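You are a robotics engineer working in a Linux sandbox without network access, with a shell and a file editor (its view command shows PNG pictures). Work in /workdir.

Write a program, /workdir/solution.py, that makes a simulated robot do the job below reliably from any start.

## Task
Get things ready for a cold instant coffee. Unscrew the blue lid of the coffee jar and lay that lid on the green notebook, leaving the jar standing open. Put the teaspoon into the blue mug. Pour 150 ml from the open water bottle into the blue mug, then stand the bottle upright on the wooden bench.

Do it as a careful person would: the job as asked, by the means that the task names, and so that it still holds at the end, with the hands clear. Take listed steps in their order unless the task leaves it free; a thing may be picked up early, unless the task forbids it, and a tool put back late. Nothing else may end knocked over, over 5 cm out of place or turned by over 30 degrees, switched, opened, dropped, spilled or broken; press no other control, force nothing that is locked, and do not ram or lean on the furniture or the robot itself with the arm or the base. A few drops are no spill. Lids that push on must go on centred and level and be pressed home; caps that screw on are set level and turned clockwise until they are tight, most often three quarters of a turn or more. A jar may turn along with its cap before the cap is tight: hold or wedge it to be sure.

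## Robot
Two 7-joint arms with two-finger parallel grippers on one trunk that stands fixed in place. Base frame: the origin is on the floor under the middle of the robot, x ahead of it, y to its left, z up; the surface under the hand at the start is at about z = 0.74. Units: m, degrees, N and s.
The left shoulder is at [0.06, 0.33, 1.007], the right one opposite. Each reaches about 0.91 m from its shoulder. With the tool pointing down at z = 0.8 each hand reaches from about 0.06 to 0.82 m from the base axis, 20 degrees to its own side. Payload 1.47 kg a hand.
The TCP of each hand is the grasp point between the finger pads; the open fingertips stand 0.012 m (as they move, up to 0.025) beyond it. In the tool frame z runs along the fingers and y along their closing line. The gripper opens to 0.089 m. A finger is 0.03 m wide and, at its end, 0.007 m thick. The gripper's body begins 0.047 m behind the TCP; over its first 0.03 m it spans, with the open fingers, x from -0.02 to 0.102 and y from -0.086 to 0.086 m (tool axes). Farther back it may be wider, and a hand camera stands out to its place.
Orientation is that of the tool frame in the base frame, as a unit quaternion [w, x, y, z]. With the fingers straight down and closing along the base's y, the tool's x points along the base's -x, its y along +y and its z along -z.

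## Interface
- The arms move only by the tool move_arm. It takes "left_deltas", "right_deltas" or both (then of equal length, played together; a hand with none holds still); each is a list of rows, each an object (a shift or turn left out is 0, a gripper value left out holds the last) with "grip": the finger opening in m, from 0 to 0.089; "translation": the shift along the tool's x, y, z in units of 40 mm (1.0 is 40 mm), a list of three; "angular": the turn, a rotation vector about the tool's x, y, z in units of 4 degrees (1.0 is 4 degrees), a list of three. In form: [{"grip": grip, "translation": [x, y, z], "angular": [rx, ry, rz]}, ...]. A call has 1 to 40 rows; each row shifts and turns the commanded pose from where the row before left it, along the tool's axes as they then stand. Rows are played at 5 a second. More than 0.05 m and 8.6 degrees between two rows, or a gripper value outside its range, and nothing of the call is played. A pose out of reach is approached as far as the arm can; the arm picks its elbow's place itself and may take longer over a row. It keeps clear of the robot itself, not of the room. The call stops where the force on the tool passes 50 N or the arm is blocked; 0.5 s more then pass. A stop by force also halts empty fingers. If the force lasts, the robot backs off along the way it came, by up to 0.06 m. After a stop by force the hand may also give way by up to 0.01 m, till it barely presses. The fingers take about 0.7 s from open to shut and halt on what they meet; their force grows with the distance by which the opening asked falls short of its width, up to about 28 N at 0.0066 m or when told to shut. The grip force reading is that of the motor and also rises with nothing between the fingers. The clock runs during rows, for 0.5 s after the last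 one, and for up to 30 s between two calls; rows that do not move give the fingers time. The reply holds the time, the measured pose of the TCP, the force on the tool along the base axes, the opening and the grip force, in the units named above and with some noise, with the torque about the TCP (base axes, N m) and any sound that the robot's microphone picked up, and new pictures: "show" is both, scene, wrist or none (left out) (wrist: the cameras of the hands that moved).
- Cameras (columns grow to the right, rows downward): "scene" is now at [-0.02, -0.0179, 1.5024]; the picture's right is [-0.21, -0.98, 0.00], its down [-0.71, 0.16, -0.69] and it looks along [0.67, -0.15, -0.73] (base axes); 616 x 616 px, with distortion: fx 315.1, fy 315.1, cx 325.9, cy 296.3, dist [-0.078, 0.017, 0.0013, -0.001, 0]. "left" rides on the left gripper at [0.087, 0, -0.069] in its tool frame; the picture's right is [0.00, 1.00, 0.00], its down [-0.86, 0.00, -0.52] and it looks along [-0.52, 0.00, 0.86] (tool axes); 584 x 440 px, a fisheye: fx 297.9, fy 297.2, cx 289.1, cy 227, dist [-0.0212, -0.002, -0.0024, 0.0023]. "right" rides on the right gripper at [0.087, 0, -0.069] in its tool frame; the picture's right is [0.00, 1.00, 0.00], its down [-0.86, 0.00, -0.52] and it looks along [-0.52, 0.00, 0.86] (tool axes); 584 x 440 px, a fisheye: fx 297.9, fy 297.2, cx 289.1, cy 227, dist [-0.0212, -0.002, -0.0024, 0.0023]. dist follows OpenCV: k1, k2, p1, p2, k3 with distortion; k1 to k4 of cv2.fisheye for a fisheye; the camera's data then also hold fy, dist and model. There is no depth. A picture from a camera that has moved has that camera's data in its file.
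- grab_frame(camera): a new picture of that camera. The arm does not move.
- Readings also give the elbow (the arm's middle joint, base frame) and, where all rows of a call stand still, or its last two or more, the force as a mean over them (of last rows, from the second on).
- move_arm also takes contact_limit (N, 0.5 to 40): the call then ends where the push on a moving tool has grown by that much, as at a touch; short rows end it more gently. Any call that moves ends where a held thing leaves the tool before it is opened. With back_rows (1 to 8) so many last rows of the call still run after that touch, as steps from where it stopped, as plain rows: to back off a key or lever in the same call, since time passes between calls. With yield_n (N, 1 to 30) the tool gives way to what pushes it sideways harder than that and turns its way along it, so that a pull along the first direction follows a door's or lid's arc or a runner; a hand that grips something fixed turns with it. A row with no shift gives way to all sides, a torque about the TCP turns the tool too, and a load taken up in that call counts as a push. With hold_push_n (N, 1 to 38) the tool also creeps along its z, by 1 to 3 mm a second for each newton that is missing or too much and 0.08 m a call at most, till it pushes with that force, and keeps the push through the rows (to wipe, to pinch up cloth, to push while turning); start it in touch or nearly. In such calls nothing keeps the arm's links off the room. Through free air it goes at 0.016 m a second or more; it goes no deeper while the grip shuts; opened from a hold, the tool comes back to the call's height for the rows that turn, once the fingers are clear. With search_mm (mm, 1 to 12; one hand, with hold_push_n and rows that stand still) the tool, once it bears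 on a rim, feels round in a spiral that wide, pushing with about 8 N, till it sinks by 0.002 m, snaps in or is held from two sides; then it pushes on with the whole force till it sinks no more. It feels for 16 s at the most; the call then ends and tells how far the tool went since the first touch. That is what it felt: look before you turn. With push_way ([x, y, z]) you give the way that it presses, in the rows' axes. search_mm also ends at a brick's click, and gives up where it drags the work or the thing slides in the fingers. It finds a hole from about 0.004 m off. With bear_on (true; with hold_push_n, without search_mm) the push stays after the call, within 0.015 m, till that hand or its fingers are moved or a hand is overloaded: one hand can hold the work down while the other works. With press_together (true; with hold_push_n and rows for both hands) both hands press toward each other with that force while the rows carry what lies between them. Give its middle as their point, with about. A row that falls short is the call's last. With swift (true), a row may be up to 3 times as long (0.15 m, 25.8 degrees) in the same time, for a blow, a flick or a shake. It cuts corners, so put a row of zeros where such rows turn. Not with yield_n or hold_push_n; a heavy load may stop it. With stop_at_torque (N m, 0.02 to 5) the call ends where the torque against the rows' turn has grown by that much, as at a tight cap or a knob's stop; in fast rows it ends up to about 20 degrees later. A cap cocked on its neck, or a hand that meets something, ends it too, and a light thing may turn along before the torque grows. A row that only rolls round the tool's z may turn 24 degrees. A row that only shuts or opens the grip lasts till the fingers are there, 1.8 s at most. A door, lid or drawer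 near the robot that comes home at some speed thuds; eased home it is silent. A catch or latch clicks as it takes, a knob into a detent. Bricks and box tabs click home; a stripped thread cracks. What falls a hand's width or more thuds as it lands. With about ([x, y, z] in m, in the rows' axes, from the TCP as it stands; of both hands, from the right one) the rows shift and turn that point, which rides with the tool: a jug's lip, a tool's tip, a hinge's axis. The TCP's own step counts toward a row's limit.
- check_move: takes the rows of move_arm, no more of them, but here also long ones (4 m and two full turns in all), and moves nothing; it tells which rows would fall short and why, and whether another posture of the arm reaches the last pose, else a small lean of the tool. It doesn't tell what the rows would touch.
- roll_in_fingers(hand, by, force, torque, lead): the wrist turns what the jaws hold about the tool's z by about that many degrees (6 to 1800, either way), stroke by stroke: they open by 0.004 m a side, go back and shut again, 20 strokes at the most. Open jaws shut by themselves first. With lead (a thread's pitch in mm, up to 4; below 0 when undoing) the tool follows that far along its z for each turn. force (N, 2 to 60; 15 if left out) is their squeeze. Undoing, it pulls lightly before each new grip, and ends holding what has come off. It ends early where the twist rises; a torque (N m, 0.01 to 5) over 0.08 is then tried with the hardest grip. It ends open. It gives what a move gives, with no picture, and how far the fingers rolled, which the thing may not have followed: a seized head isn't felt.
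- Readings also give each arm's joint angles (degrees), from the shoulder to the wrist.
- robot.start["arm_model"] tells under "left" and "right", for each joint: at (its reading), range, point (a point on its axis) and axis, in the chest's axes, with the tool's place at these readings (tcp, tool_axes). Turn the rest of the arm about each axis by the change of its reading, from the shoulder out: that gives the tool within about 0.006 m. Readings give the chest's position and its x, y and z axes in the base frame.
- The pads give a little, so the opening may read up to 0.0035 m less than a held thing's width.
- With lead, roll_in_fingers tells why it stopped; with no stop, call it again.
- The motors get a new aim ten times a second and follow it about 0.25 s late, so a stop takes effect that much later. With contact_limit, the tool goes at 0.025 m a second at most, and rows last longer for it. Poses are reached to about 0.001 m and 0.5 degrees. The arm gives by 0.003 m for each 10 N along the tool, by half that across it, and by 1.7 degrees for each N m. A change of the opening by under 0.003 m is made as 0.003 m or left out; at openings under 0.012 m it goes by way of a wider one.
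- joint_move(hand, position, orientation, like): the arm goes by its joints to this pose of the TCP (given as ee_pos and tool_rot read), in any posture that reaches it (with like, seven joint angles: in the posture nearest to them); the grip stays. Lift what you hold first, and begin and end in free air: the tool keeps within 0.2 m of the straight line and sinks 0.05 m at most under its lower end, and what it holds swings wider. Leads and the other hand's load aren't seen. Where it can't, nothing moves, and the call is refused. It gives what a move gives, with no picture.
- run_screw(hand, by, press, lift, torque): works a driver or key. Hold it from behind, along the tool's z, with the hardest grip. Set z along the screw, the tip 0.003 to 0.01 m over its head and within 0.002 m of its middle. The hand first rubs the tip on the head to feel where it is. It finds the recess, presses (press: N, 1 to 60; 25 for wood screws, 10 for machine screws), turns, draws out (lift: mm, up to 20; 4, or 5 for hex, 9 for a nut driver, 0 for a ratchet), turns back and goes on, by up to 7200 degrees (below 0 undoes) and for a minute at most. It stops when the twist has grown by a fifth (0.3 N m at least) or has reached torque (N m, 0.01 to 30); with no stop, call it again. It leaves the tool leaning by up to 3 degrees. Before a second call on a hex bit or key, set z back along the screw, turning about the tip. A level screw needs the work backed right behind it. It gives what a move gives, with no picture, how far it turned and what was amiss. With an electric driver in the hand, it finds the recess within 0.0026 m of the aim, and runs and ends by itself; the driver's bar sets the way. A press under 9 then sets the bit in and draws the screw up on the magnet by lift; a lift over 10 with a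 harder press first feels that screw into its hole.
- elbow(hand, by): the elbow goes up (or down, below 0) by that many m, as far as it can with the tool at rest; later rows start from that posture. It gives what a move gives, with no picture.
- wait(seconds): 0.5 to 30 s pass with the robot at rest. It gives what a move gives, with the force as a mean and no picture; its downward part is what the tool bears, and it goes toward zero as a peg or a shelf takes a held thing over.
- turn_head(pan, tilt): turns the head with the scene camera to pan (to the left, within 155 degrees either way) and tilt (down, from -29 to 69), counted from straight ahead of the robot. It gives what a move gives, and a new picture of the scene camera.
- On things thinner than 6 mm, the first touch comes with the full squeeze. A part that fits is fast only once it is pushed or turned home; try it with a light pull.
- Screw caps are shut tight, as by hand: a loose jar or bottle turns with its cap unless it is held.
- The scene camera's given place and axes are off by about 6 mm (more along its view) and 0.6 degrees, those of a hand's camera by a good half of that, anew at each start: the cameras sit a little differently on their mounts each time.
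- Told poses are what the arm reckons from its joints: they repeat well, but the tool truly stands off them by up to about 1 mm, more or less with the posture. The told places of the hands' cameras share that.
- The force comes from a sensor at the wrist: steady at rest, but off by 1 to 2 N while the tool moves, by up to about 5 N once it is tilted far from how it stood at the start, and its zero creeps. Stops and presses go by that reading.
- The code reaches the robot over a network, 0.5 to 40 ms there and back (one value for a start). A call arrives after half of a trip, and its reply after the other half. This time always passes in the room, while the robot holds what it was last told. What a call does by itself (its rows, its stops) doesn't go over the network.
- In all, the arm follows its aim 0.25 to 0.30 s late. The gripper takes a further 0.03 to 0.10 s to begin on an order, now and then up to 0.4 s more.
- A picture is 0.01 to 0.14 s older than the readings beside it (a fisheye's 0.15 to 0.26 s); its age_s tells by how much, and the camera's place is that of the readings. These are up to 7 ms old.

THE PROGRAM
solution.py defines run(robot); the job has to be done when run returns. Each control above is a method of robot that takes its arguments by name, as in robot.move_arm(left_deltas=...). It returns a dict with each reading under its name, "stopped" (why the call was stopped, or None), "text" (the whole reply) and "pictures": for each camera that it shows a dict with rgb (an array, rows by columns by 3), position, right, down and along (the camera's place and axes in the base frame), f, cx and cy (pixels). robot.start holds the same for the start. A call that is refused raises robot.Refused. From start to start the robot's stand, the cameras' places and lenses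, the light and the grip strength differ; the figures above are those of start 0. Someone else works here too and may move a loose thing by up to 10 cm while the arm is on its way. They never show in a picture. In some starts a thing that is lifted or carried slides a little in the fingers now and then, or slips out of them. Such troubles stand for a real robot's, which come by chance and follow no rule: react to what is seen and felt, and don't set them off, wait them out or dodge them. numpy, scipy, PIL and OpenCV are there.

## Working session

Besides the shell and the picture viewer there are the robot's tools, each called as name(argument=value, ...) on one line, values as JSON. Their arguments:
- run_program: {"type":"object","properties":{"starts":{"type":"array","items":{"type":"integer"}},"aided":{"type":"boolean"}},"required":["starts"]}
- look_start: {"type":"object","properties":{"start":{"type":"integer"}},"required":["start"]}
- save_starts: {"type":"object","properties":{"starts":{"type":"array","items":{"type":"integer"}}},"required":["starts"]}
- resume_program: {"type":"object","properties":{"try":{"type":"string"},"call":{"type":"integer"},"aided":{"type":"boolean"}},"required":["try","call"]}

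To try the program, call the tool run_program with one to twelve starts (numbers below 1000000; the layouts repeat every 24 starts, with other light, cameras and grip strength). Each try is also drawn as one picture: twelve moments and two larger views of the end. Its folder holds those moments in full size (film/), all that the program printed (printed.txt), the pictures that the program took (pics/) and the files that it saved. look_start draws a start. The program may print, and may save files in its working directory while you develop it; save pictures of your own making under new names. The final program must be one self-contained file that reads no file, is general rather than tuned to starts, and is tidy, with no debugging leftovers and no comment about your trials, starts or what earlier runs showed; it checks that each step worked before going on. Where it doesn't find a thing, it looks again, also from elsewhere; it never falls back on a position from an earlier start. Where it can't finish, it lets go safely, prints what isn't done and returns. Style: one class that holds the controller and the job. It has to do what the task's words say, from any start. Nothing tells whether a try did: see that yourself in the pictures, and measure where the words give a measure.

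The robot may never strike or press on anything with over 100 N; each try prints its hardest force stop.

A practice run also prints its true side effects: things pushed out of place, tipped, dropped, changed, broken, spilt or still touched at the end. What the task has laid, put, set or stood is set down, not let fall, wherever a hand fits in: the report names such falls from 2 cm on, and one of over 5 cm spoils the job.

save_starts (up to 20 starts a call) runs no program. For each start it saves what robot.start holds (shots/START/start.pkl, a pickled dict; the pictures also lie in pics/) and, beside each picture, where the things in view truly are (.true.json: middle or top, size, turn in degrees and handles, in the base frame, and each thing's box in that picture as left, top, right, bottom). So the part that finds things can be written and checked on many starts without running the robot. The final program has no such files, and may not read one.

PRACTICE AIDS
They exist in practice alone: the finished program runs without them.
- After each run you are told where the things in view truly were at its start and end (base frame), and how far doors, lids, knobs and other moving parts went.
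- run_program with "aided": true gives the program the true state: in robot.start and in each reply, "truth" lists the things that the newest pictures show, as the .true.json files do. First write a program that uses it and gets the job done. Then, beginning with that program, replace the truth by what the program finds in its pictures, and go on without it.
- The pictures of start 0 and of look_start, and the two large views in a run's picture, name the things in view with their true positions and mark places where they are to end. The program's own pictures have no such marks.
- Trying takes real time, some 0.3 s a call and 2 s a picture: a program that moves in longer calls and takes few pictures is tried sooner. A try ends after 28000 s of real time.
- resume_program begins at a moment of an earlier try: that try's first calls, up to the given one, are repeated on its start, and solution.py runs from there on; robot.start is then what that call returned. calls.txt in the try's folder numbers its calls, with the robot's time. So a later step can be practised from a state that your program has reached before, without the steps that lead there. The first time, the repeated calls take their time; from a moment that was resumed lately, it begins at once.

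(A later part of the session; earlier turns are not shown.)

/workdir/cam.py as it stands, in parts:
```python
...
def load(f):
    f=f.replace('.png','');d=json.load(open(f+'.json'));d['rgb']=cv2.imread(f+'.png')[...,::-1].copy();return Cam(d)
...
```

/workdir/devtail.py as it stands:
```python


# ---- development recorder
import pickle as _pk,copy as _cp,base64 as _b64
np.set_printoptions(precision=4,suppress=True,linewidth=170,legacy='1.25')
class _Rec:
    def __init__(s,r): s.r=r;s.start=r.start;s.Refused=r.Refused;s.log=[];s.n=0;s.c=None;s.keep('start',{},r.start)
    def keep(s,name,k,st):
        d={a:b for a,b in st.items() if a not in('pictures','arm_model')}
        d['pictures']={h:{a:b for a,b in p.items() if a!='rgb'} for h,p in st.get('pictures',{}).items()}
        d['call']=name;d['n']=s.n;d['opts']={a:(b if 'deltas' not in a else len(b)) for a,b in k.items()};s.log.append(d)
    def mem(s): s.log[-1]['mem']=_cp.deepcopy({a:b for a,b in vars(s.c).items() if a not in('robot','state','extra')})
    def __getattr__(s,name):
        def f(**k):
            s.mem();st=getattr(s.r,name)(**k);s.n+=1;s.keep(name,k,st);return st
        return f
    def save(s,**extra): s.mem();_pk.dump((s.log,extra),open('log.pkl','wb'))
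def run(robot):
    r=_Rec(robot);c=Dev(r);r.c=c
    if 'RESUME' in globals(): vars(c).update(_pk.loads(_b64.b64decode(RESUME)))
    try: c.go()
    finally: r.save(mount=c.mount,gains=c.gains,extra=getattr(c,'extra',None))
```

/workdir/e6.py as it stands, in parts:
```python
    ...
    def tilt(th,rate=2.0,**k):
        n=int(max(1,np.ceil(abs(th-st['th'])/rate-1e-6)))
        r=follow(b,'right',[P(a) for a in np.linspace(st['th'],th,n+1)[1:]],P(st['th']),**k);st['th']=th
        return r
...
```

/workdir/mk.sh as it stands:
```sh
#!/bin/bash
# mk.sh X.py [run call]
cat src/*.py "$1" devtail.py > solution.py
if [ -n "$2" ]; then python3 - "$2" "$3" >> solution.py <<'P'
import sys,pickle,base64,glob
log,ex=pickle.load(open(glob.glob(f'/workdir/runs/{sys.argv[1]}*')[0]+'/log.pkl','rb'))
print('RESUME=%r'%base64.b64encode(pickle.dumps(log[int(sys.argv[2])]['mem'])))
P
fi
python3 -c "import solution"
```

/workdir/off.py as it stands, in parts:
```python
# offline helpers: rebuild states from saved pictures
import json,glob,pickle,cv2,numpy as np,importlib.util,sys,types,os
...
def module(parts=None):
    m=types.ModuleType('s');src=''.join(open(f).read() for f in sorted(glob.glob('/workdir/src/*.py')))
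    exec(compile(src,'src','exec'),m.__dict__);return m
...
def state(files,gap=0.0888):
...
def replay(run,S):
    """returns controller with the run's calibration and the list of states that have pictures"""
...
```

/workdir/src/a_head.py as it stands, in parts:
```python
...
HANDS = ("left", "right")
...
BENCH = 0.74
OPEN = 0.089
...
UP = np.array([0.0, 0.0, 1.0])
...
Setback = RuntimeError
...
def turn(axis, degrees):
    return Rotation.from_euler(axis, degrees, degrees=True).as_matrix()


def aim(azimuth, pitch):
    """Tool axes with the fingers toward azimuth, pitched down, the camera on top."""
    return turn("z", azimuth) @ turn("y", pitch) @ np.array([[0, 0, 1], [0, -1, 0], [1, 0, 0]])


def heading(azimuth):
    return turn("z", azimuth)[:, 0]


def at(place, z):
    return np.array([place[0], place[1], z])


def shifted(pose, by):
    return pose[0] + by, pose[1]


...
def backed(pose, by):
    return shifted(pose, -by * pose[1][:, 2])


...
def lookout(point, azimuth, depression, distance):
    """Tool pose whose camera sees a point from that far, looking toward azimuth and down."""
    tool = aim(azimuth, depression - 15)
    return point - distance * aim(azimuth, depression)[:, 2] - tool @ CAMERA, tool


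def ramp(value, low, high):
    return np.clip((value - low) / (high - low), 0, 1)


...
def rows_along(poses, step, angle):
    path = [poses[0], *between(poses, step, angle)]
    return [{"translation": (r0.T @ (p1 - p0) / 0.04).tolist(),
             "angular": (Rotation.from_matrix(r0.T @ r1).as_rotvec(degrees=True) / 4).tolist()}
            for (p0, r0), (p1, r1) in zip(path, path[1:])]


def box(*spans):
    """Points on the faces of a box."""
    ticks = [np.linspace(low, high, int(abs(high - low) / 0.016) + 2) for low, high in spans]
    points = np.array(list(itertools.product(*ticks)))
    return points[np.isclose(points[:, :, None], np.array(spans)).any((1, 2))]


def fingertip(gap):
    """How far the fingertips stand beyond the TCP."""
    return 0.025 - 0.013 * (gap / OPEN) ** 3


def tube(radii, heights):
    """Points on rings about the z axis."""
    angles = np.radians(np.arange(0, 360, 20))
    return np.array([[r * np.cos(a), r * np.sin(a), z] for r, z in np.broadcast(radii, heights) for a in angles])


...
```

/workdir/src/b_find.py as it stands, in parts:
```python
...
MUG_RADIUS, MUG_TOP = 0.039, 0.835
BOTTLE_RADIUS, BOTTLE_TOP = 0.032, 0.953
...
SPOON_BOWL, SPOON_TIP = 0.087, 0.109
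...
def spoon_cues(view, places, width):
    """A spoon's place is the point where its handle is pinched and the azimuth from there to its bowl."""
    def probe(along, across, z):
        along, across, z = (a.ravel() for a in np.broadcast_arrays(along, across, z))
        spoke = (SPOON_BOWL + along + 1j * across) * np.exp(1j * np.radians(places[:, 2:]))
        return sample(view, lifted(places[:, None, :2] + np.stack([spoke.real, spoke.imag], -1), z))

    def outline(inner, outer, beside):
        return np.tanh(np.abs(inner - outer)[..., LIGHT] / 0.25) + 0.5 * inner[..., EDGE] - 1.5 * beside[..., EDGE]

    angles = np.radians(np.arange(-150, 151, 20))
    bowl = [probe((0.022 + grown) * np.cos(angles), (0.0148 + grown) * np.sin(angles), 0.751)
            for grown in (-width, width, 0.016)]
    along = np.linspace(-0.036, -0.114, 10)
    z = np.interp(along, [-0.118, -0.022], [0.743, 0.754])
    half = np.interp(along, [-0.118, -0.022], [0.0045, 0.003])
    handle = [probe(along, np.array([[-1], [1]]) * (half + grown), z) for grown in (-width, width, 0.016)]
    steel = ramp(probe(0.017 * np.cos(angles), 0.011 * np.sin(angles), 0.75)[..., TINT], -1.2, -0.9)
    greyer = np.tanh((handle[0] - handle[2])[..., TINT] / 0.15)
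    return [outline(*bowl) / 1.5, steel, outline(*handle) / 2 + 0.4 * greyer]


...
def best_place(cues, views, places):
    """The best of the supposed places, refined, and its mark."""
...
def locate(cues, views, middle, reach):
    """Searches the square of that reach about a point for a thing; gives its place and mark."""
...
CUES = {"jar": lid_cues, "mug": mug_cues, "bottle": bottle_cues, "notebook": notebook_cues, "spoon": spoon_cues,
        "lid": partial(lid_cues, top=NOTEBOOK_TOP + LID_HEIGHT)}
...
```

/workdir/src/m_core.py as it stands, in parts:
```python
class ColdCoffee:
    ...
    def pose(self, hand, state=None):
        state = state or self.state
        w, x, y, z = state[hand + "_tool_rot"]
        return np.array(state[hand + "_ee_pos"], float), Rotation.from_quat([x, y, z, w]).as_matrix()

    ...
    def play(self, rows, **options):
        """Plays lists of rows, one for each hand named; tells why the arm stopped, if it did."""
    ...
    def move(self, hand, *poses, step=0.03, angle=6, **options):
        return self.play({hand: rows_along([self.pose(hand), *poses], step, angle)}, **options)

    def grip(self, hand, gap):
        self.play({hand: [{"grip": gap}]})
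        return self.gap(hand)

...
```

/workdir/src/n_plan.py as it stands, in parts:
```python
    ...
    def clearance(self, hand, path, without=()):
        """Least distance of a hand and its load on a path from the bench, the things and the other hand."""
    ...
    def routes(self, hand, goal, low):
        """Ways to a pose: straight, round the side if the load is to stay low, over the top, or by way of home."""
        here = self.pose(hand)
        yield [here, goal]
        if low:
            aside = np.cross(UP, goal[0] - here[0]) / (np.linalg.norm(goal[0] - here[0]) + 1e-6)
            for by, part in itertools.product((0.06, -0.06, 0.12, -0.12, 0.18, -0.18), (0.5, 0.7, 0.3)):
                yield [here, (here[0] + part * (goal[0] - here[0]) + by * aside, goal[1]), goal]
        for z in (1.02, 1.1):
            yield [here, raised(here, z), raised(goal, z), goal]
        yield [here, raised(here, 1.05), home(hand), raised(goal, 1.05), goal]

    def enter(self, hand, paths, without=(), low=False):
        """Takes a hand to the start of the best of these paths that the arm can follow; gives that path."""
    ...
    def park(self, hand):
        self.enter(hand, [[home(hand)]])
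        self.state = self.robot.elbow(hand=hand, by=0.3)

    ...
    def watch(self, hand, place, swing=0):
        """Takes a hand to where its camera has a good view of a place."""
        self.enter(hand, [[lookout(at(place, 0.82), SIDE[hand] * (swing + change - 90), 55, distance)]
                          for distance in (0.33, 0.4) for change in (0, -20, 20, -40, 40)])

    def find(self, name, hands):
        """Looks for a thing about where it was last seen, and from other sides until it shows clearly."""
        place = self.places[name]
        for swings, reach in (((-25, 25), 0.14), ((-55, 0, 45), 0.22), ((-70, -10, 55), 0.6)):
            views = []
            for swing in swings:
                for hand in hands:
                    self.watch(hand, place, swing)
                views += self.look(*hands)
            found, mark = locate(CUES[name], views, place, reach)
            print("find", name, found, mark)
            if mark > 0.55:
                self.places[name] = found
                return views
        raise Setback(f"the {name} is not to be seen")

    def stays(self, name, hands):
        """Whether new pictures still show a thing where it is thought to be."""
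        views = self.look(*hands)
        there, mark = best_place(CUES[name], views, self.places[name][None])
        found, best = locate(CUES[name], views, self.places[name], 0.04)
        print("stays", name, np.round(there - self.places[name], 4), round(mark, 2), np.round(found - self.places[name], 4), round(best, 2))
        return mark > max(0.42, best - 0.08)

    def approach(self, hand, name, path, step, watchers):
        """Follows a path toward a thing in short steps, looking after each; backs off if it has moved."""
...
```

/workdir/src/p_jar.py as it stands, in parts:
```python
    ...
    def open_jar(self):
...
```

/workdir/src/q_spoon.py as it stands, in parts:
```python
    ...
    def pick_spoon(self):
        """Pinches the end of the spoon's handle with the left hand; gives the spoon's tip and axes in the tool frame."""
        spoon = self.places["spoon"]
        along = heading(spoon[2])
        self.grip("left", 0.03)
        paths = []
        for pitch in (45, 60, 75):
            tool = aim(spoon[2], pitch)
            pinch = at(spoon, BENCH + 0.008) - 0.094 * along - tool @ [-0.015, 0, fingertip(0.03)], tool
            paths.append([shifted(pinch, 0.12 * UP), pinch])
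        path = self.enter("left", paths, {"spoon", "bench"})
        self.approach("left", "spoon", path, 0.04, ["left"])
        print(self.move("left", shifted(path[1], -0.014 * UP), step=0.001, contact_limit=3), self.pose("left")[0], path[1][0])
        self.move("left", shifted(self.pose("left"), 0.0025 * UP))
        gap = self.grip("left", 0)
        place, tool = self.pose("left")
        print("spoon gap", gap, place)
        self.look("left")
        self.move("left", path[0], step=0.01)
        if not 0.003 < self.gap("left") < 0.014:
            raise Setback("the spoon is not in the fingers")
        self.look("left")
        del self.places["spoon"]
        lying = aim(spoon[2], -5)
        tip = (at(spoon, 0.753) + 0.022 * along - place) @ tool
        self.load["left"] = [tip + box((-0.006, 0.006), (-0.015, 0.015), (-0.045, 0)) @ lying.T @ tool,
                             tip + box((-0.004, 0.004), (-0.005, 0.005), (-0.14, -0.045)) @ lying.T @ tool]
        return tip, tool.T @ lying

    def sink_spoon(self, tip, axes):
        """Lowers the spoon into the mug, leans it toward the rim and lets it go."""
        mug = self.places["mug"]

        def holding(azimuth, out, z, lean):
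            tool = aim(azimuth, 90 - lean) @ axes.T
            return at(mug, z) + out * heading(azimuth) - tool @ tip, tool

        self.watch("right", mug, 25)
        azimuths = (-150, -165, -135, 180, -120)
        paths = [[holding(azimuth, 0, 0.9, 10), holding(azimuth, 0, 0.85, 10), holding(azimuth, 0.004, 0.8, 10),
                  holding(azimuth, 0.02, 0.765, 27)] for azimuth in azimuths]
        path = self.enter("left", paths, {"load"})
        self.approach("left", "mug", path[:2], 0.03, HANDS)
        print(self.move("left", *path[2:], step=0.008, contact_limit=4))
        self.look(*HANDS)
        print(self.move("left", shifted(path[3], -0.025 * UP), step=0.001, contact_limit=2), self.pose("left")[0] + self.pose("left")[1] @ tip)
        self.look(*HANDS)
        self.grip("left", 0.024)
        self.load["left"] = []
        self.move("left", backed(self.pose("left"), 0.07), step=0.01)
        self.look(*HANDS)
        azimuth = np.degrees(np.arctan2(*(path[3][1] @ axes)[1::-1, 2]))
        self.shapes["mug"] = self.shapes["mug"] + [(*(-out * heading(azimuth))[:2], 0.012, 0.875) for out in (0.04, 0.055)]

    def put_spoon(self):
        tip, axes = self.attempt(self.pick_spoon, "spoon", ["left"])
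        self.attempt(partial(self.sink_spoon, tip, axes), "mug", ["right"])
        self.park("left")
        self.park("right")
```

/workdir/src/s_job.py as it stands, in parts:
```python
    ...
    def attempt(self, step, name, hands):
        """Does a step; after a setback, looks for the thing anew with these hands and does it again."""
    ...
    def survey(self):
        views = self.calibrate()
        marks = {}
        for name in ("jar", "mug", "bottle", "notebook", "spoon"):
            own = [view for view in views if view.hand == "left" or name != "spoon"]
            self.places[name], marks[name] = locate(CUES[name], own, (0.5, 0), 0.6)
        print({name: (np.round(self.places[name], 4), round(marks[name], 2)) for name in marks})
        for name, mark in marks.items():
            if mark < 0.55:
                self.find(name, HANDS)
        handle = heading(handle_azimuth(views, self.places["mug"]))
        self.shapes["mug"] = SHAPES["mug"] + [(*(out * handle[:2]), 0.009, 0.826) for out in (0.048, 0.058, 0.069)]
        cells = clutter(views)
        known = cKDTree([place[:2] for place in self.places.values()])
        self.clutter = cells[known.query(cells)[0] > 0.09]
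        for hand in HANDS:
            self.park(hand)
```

```bash
cd /workdir && python3 - <<'E'
p='src/b_find.py';s=open(p).read()
s=s.replace("outline(*handle) / 2 + 0.4 * greyer","outline(*handle) / 1.5 + 0.35 * greyer")
open(p,'w').write(s)
p='src/n_plan.py';s=open(p).read()
s=s.replace('''        there, mark = best_place(CUES[name], views, self.places[name][None])
        found, best = locate(CUES[name], views, self.places[name], 0.04)
        print("stays", name, np.round(there - self.places[name], 4), round(mark, 2), np.round(found - self.places[name], 4), round(best, 2))
        return mark > max(0.42, best - 0.08)
''','''        place = self.places[name]
        mark = best_place(CUES[name], views, place[None])[1]
        found, best = locate(CUES[name], views, place, 0.04)
        print("stays", name, round(mark, 2), round(best, 2), np.round(found - place, 4))
        return best > 0.45 and (mark > best - 0.08 or np.linalg.norm((found - place)[:2]) < 0.009)
''')
s=s.replace("if mark > 0.55:","if mark > 0.52:")
open(p,'w').write(s)
p='src/s_job.py';s=open(p).read()
s=s.replace("(0.5, 0), 0.6)","np.array([0.5, 0, 0]), 0.7)")
open(p,'w').write(s)
p='src/q_spoon.py';s=open(p).read()
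a=s.index('        self.grip("left", 0.03)');b=s.index('    def sink_spoon')
s=s[:a]+'''        self.grip("left", 0.036)
        paths = []
        for pitch in (45, 60, 75):
            tool = aim(spoon[2], pitch)
            pinch = at(spoon, BENCH + 0.008) - tool @ [-0.015, 0, fingertip(0.03)], tool
            paths.append([shifted(pinch, 0.11 * UP), pinch])
        path = self.enter("left", paths, {"spoon", "bench"})
        self.approach("left", "spoon", path, 0.04, ["left"])
        print(self.move("left", shifted(path[1], -0.014 * UP), step=0.001, contact_limit=3), self.pose("left")[0], path[1][0])
        self.move("left", shifted(self.pose("left"), 0.001 * UP))
        gap = self.grip("left", 0)
        place, tool = self.pose("left")
        print("spoon gap", gap, place)
        self.look("left")
        self.move("left", path[0], step=0.01)
        if not 0.003 < self.gap("left") < 0.014:
            raise Setback("the spoon is not in the fingers")
        self.look("left")
        del self.places["spoon"]
        lying = aim(spoon[2], -6)
        tip = (at(spoon, 0.756) + SPOON_TIP * along - place) @ tool
        self.load["left"] = [tip + box((-0.006, 0.006), (-0.015, 0.015), (-0.045, 0)) @ lying.T @ tool,
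                             tip + box((-0.004, 0.004), (-0.005, 0.005), (-0.14, -0.045)) @ lying.T @ tool]
        return tip, tool.T @ lying

'''+s[b:]
open(p,'w').write(s)
import pickle,numpy as np
log,ex=pickle.load(open('runs/013_start2/log.pkl','rb'))
log[60]['mem']['places']['spoon']=np.array([0.331,0.241,-90.])
pickle.dump((log,ex),open('runs/013_start2/log.pkl','wb'))
E
cat > x4.py <<'E'

class Dev(ColdCoffee):
    def look(s,*h):
        v=super().look(*h)
        if 'spoon' not in s.places: print(s.robot.n,[(t['centre'],t['yaw'],t['tilt'],t['foot_top_z']) for t in s.state.get('truth',[]) if t['name']=='teaspoon'],s.pose('left')[0],s.gap('left'))
        return v
    def go(s):
        s.put_spoon()
E
./mk.sh x4.py 013 60
```

```text
(no output)
```

resume_program(try="013_start2", call=60, aided=true)

```text
start 2: the program ran to its end; ended at 197 s after 38 calls; force stops 0; side effects: none; picture: runs/015_start2/film.png
truly, at the start (base frame, m): coffee jar middle [0.34, 0.02, 0.821], turned -90.0 degrees; teaspoon middle [0.33, 0.2, 0.747], turned -90.0 degrees; mug middle [0.35, -0.168, 0.787], turned -90.0 degrees; water bottle middle [0.54, 0.0, 0.846], turned -90.0 degrees; work bench top [0.735, 0.22, 0.74], turned -90.0 degrees; lid middle [0.34, 0.02, 0.893], turned -90.0 degrees; half-built keyboard middle [0.525, 0.29, 0.75], turned -87.0 degrees; letter keycap middle [0.521, 0.361, 0.768], turned -90.0 degrees; letter keycap middle [0.52, 0.38, 0.768], turned -90.0 degrees; letter keycap middle [0.54, 0.367, 0.768], turned -90.0 degrees
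truly, at the end (base frame, m): coffee jar middle [0.339, 0.02, 0.821], turned -86.0 degrees; teaspoon middle [0.364, -0.141, 0.808], turned -153.0 degrees; mug middle [0.35, -0.168, 0.787], turned -90.0 degrees; water bottle middle [0.54, 0.0, 0.846], turned -90.0 degrees; work bench top [0.735, 0.22, 0.74], turned -90.0 degrees; letter keycap middle [0.521, 0.361, 0.768], turned -90.0 degrees; letter keycap middle [0.52, 0.38, 0.768], turned -90.0 degrees; half-built keyboard middle [0.525, 0.29, 0.75], turned -87.0 degrees; letter keycap middle [0.54, 0.367, 0.768], turned -90.0 degrees; letter keycap middle [0.519, 0.399, 0.768], turned -90.0 degrees; letter keycap middle [0.539, 0.386, 0.768], turned -90.0 degrees; lid middle [0.581, -0.197, 0.767], turned -170.0 degrees; letter keycap middle [0.538, 0.405, 0.768], turned -90.0 degrees; notebook middle [0.58, -0.18, 0.747], turned -90.0 degrees; red key switch middle [0.638, 0.269, 0.749], turned -118.0 degrees; red key switch middle [0.642, 0.235, 0.749], turned -96.0 degrees
truly, parts that move: alt key socket slides from 0 (shut) to 0 (open) mm: -0 at the start, -0 to -0 on the way, -0 at the end; fn key socket slides from 0 (shut) to 0 (open) mm: -0 at the start, -0 to -0 on the way, -0 at the end; ctrl key socket slides from 0 (shut) to 0 (open) mm: -0 at the start, -0 to -0 on the way, -0 at the end; left key socket slides from 0 (shut) to 0 (open) mm: -0 at the start, -0 to -0 on the way, -0 at the end; comma key socket slides from 0 (shut) to 0 (open) mm: -0 at the start, -0 to -0 on the way, -0 at the end; dot key socket slides from 0 (shut) to 0 (open) mm: -0 at the start, -0 to -0 on the way, -0 at the end; slash key socket slides from 0 (shut) to 0 (open) mm: -0 at the start, -0 to -0 on the way, -0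 at the end; switch stem slides from 0 (shut) to 3 (open) mm: -0 at the start, -0 to -0 on the way, -0 at the end
stays spoon 0.74 0.74 [-0.0003 -0.0017  0.113 ]
stays spoon 0.85 0.87 [ 0.0056 -0.002  -3.5651]
stays spoon 0.9 0.9 [ 0.0002 -0.0017 -0.2924]
stays spoon 0.67 0.68 [ 0.0063 -0.0004 -4.1238]
stopped in row 11 (left hand): the force on the tool changed by as much as was asked; the commanded pose now lies on the row's line, as far along as the tool got [0.3317 0.2483 0.7679] [0.331  0.2477 0.7759]
spoon gap 0.0084 [0.3314 0.2482 0.7689]
21 [([0.361, -0.145, 0.967], -165.0, 86, [0.897, 1.037])] [ 0.3449 -0.1546  1.0164] 0.0084
stays mug 0.91 0.91 [0.0002 0.0001]
23 [([0.36, -0.144, 0.943], -167.0, 86, [0.873, 1.013])] [ 0.3443 -0.1536  0.9923] 0.0084
stays mug 0.93 0.93 [0.0002 0.0002]
25 [([0.36, -0.144, 0.917], -167.0, 86, [0.847, 0.988])] [ 0.3448 -0.1545  0.9669] 0.0084
stays mug 0.92 0.92 [-0.0001  0.0005]
None
27 [([0.359, -0.144, 0.826], -153.0, 69, [0.758, 0.894])] [ 0.3567 -0.1464  0.8786] 0.0084
stopped in row 17 (left hand): the force on the tool changed by as much as was asked; the commanded pose now lies on the row's line, as far along as the tool got [ 0.3312 -0.1615  0.7508]
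29 [([0.359, -0.144, 0.811], -153.0, 69, [0.744, 0.879])] [ 0.3569 -0.1467  0.8639] 0.0084
32 [([0.364, -0.141, 0.808], -153.0, 63, [0.743, 0.874])] [ 0.332  -0.1603  0.9279] 0.0235
```

```bash
cd /workdir && python3 - <<'E'
from off import *
S=module();c,sts=replay('runs/015_start2',S)
g=lambda st,h:(255*(st['pictures'][h]['rgb']/255)**0.6).astype(np.uint8)[...,::-1]
by={st['n']:st for st in sts}
print(list(by))
cv2.imwrite('v/a.png',np.vstack([np.hstack([g(by[n],'left'),g(by[n],'right')]) for n in(21,29,32)]))
E
```

```text
[4, 6, 8, 10, 14, 16, 21, 23, 25, 27, 29, 32]
```

View /workdir/v/a.png

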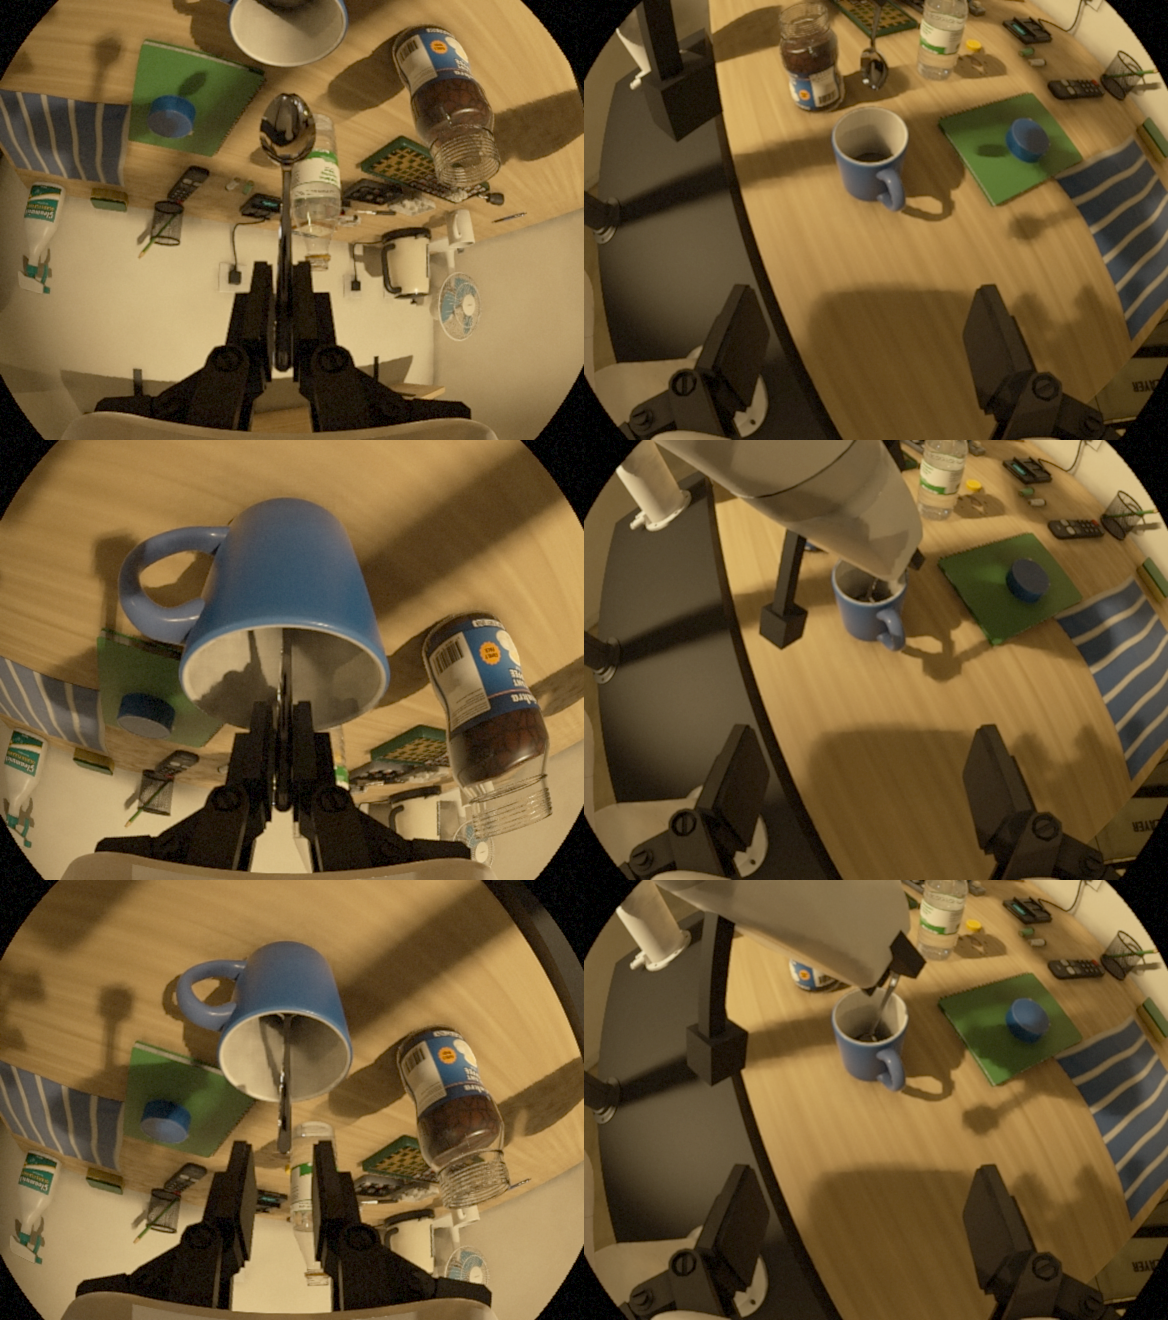

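```bash
cd /workdir && cat > src/c_water.py <<'E'

# ---------------------------------------------------------------- water
# Outer radius of the bottle by the height of the standing bottle.
BOTTLE_WALL = np.array([[0.74, 0.032], [0.872, 0.032], [0.88, 0.03], [0.89, 0.027], [0.9, 0.0235], [0.91, 0.02],
                        [0.92, 0.016], [0.93, 0.0128], [BOTTLE_TOP, 0.012]]).T
BOTTLE_GRASP = 0.85
LIP = np.array([0.011, 0, BOTTLE_TOP])


def bottle_radius(z):
    return np.interp(z, *BOTTLE_WALL)


def bottle_holds(tilt, level=None):
    """Millilitres in the bottle up to a level, or else up to its lip when it is tipped by tilt."""
    z = np.arange(0.7445, BOTTLE_TOP, 0.0005)
    radius = bottle_radius(z) - 0.0006
    shore = LIP[0] + (z - (level or BOTTLE_TOP)) / np.tan(np.radians(max(tilt, 0.01)))
    angle = np.arccos(np.clip(shore / radius, -1, 1))
    return 500 * np.sum(radius ** 2 * (angle - np.sin(2 * angle) / 2))


def tipped(mug, azimuth, tilt, held):
    """Tool pose that tips the bottle toward azimuth, as low as it can be beside or over the mug."""
    back = 0.008 + 0.08 * ramp(tilt, 55, 0)
    axes = turn("z", azimuth) @ turn("y", tilt)
    z = np.arange(BENCH, BOTTLE_TOP, 0.002)
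    ahead, _, up = turn("y", tilt) @ (np.stack([bottle_radius(z), 0 * z, z], 1) - LIP).T
    floor = np.interp(back - ahead, [0.047, 0.075], [MUG_TOP + 0.011, BENCH + 0.024])
    lip = at(mug, max((floor - up).max(), MUG_TOP + 0.021)) - back * heading(azimuth)
    return lip + axes @ (held[0] - LIP), axes @ held[1]

E
python3 - <<'E'
p='/workdir/src/n_plan.py';s=open(p).read()
a=s.index('        if low:\n');b=s.index('        for z in (1.02')
s=s[:a]+'''        if low:
            mug = self.places["mug"]
            first, last = (np.degrees(np.arctan2(*(pose[0][:2] - mug)[::-1])) for pose in (here, goal))
            for radius, sweep in itertools.product((0.14, 0.17), ((last - first) % 360, (last - first) % -360)):
                arc = np.linspace(first, first + sweep, 7)[1:-1]
                yield [here, *((at(mug, goal[0][2]) + radius * heading(a), goal[1]) for a in arc), goal]
'''+s[b:]
s=s.replace('straight, round the side if','straight, round the mug if')
open(p,'w').write(s)
E
cat > src/r_pour.py <<'E'

    # ------------------------------------------------------------ the water

    def pick_bottle(self):
        """Takes the bottle from the side with the right hand and lifts it a little."""
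        bottle = self.places["bottle"]
        self.watch("left", bottle, -20)
        self.grip("right", OPEN)
        holds = [(at(bottle, BOTTLE_GRASP), aim(azimuth, 4)) for azimuth in (90, 105, 75, 120, 60, 45, 30)]
        path = self.enter("right", [[backed(hold, 0.11), hold] for hold in holds], {"bottle"})
        self.approach("right", "bottle", path, 0.025, HANDS)
        if not 0.057 < self.grip("right", 0) < 0.069:
            self.grip("right", OPEN)
            self.move("right", path[0], step=0.015)
            raise Setback("the bottle is not in the fingers")
        self.look("right")
        self.move("right", shifted(path[1], 0.024 * UP), step=0.005)
        self.look("right")
        z = np.arange(BENCH, BOTTLE_TOP + 0.001, 0.0106)
        self.load["right"] = [(tube(bottle_radius(z), z) - BOTTLE_GRASP * UP) @ aim(90, 4)]
        self.stand = self.places.pop("bottle")

    def bring_bottle(self):
        mug = self.places["mug"]
        held = BOTTLE_GRASP * UP, aim(90, 4)
        self.grip("left", 0.02)
        self.enter("left", [[lookout(at(mug, 0.825), azimuth, 53, 0.21)] for azimuth in (-50, -35, -65, -20)])
        self.stays("mug", ["left"])
        ways = {azimuth: [tipped(mug, azimuth, tilt, held) for tilt in range(0, 96, 5)] for azimuth in (25, 35, 15, 45, 5, 55)}
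        for azimuth, way in ways.items():
            print(azimuth, self.clearance("right", way))
        path = self.enter("right", list(ways.values()), low=True)
        self.azimuth = next(azimuth for azimuth in ways if ways[azimuth] is path)
        print("pour azimuth", self.azimuth, self.state["right_joint angles"])
        self.look(*HANDS)
        self.stays("mug", ["left"])
        self.tilt = 0

    def tip_to(self, tilt, angle, **options):
        held = BOTTLE_GRASP * UP, aim(90, 4)
        tilts = np.linspace(self.tilt, tilt, int(abs(tilt - self.tilt) / angle) + 2)
        poses = [tipped(self.places["mug"], self.azimuth, each, held) for each in tilts]
        self.tilt = tilt
        return self.play({"right": rows_along(poses, 0.03, 6)}, **options)

    def stand_bottle(self):
        path = self.enter("right", [[(at(self.stand, BOTTLE_GRASP + 0.024), aim(azimuth, 4))] for azimuth in (90, 105, 75, 120, 60)], low=True)
        print(self.move("right", shifted(path[0], -0.04 * UP), step=0.002, contact_limit=4), self.pose("right")[0])
        self.grip("right", OPEN)
        self.load["right"] = []
        self.places["bottle"] = self.stand
        self.move("right", backed(self.pose("right"), 0.11), step=0.015)
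        self.stays("bottle", ["right"])
E
cat > x5.py <<'E'

class Dev(ColdCoffee):
    def go(s):
        if not s.places:
            s.survey();print('survey done',s.robot.n)
            s.open_jar();print('jar done',s.robot.n)
            s.put_spoon();print('spoon done',s.robot.n)
        s.attempt(s.pick_bottle,'bottle',HANDS);print('bottle held',s.robot.n)
        s.bring_bottle();print('brought',s.robot.n)
        print(s.tip_to(55,2));s.look(*HANDS)
        for t in (60,64,68,70,72,*np.arange(73,86.1,0.65)):
            r=s.tip_to(t,0.3 if t>72 else 1);s.look('left')
            if r:print(t,r)
        s.tip_to(70,2);s.look(*HANDS);s.look('left')
        s.tip_to(0,2);s.look(*HANDS)
        s.stand_bottle();s.look('left')
        s.park('left');s.park('right')
E
python3 - <<'E'
from off import *
S=module()
print([(t,round(S.bottle_holds(t))) for t in range(55,96,2)])
print([(l,round(S.bottle_holds(0,l))) for l in (0.82,0.84,0.85,0.86,0.871,0.885,0.9,0.92)])
for t in range(0,96,5):
    p,R=S.tipped(np.array([0,0]),0,t,(S.LIP,np.eye(3)));print(t,p,end=';')
E
./mk.sh x5.py
```

```text
[(55, 495), (57, 494), (59, 492), (61, 490), (63, 486), (65, 482), (67, 475), (69, 467), (71, 457), (73, 444), (75, 427), (77, 404), (79, 373), (81, 333), (83, 290), (85, 244), (87, 199), (89, 154), (91, 112), (93, 73), (95, 40)]
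[(0.82, 234), (0.84, 296), (0.85, 327), (0.86, 358), (0.871, 392), (0.885, 432), (0.9, 462), (0.92, 486)]
0 [-0.088   0.      1.0004];5 [-0.0807  0.      0.978 ];10 [-0.0735  0.      0.9774];15 [-0.0662  0.      0.9752];20 [-0.0589  0.      0.9713];25 [-0.0516  0.      0.9659];30 [-0.0444  0.      0.959 ];35 [-0.0371  0.      0.9505];40 [-0.0298  0.      0.9407];45 [-0.0225  0.      0.9295];50 [-0.0153  0.      0.917 ];55 [-0.008   0.      0.9034];60 [-0.008   0.      0.8887];65 [-0.008   0.      0.8753];70 [-0.008   0.      0.8705];75 [-0.008   0.      0.8652];80 [-0.008   0.      0.8612];85 [-0.008   0.      0.8568];90 [-0.008  0.     0.856];95 [-0.008  0.     0.856];
```

```bash
cd /workdir && sed -i 's/\[0.047, 0.075\]/[0.047, 0.062]/' src/c_water.py && ./mk.sh x5.py
```

```text
(no output)
```

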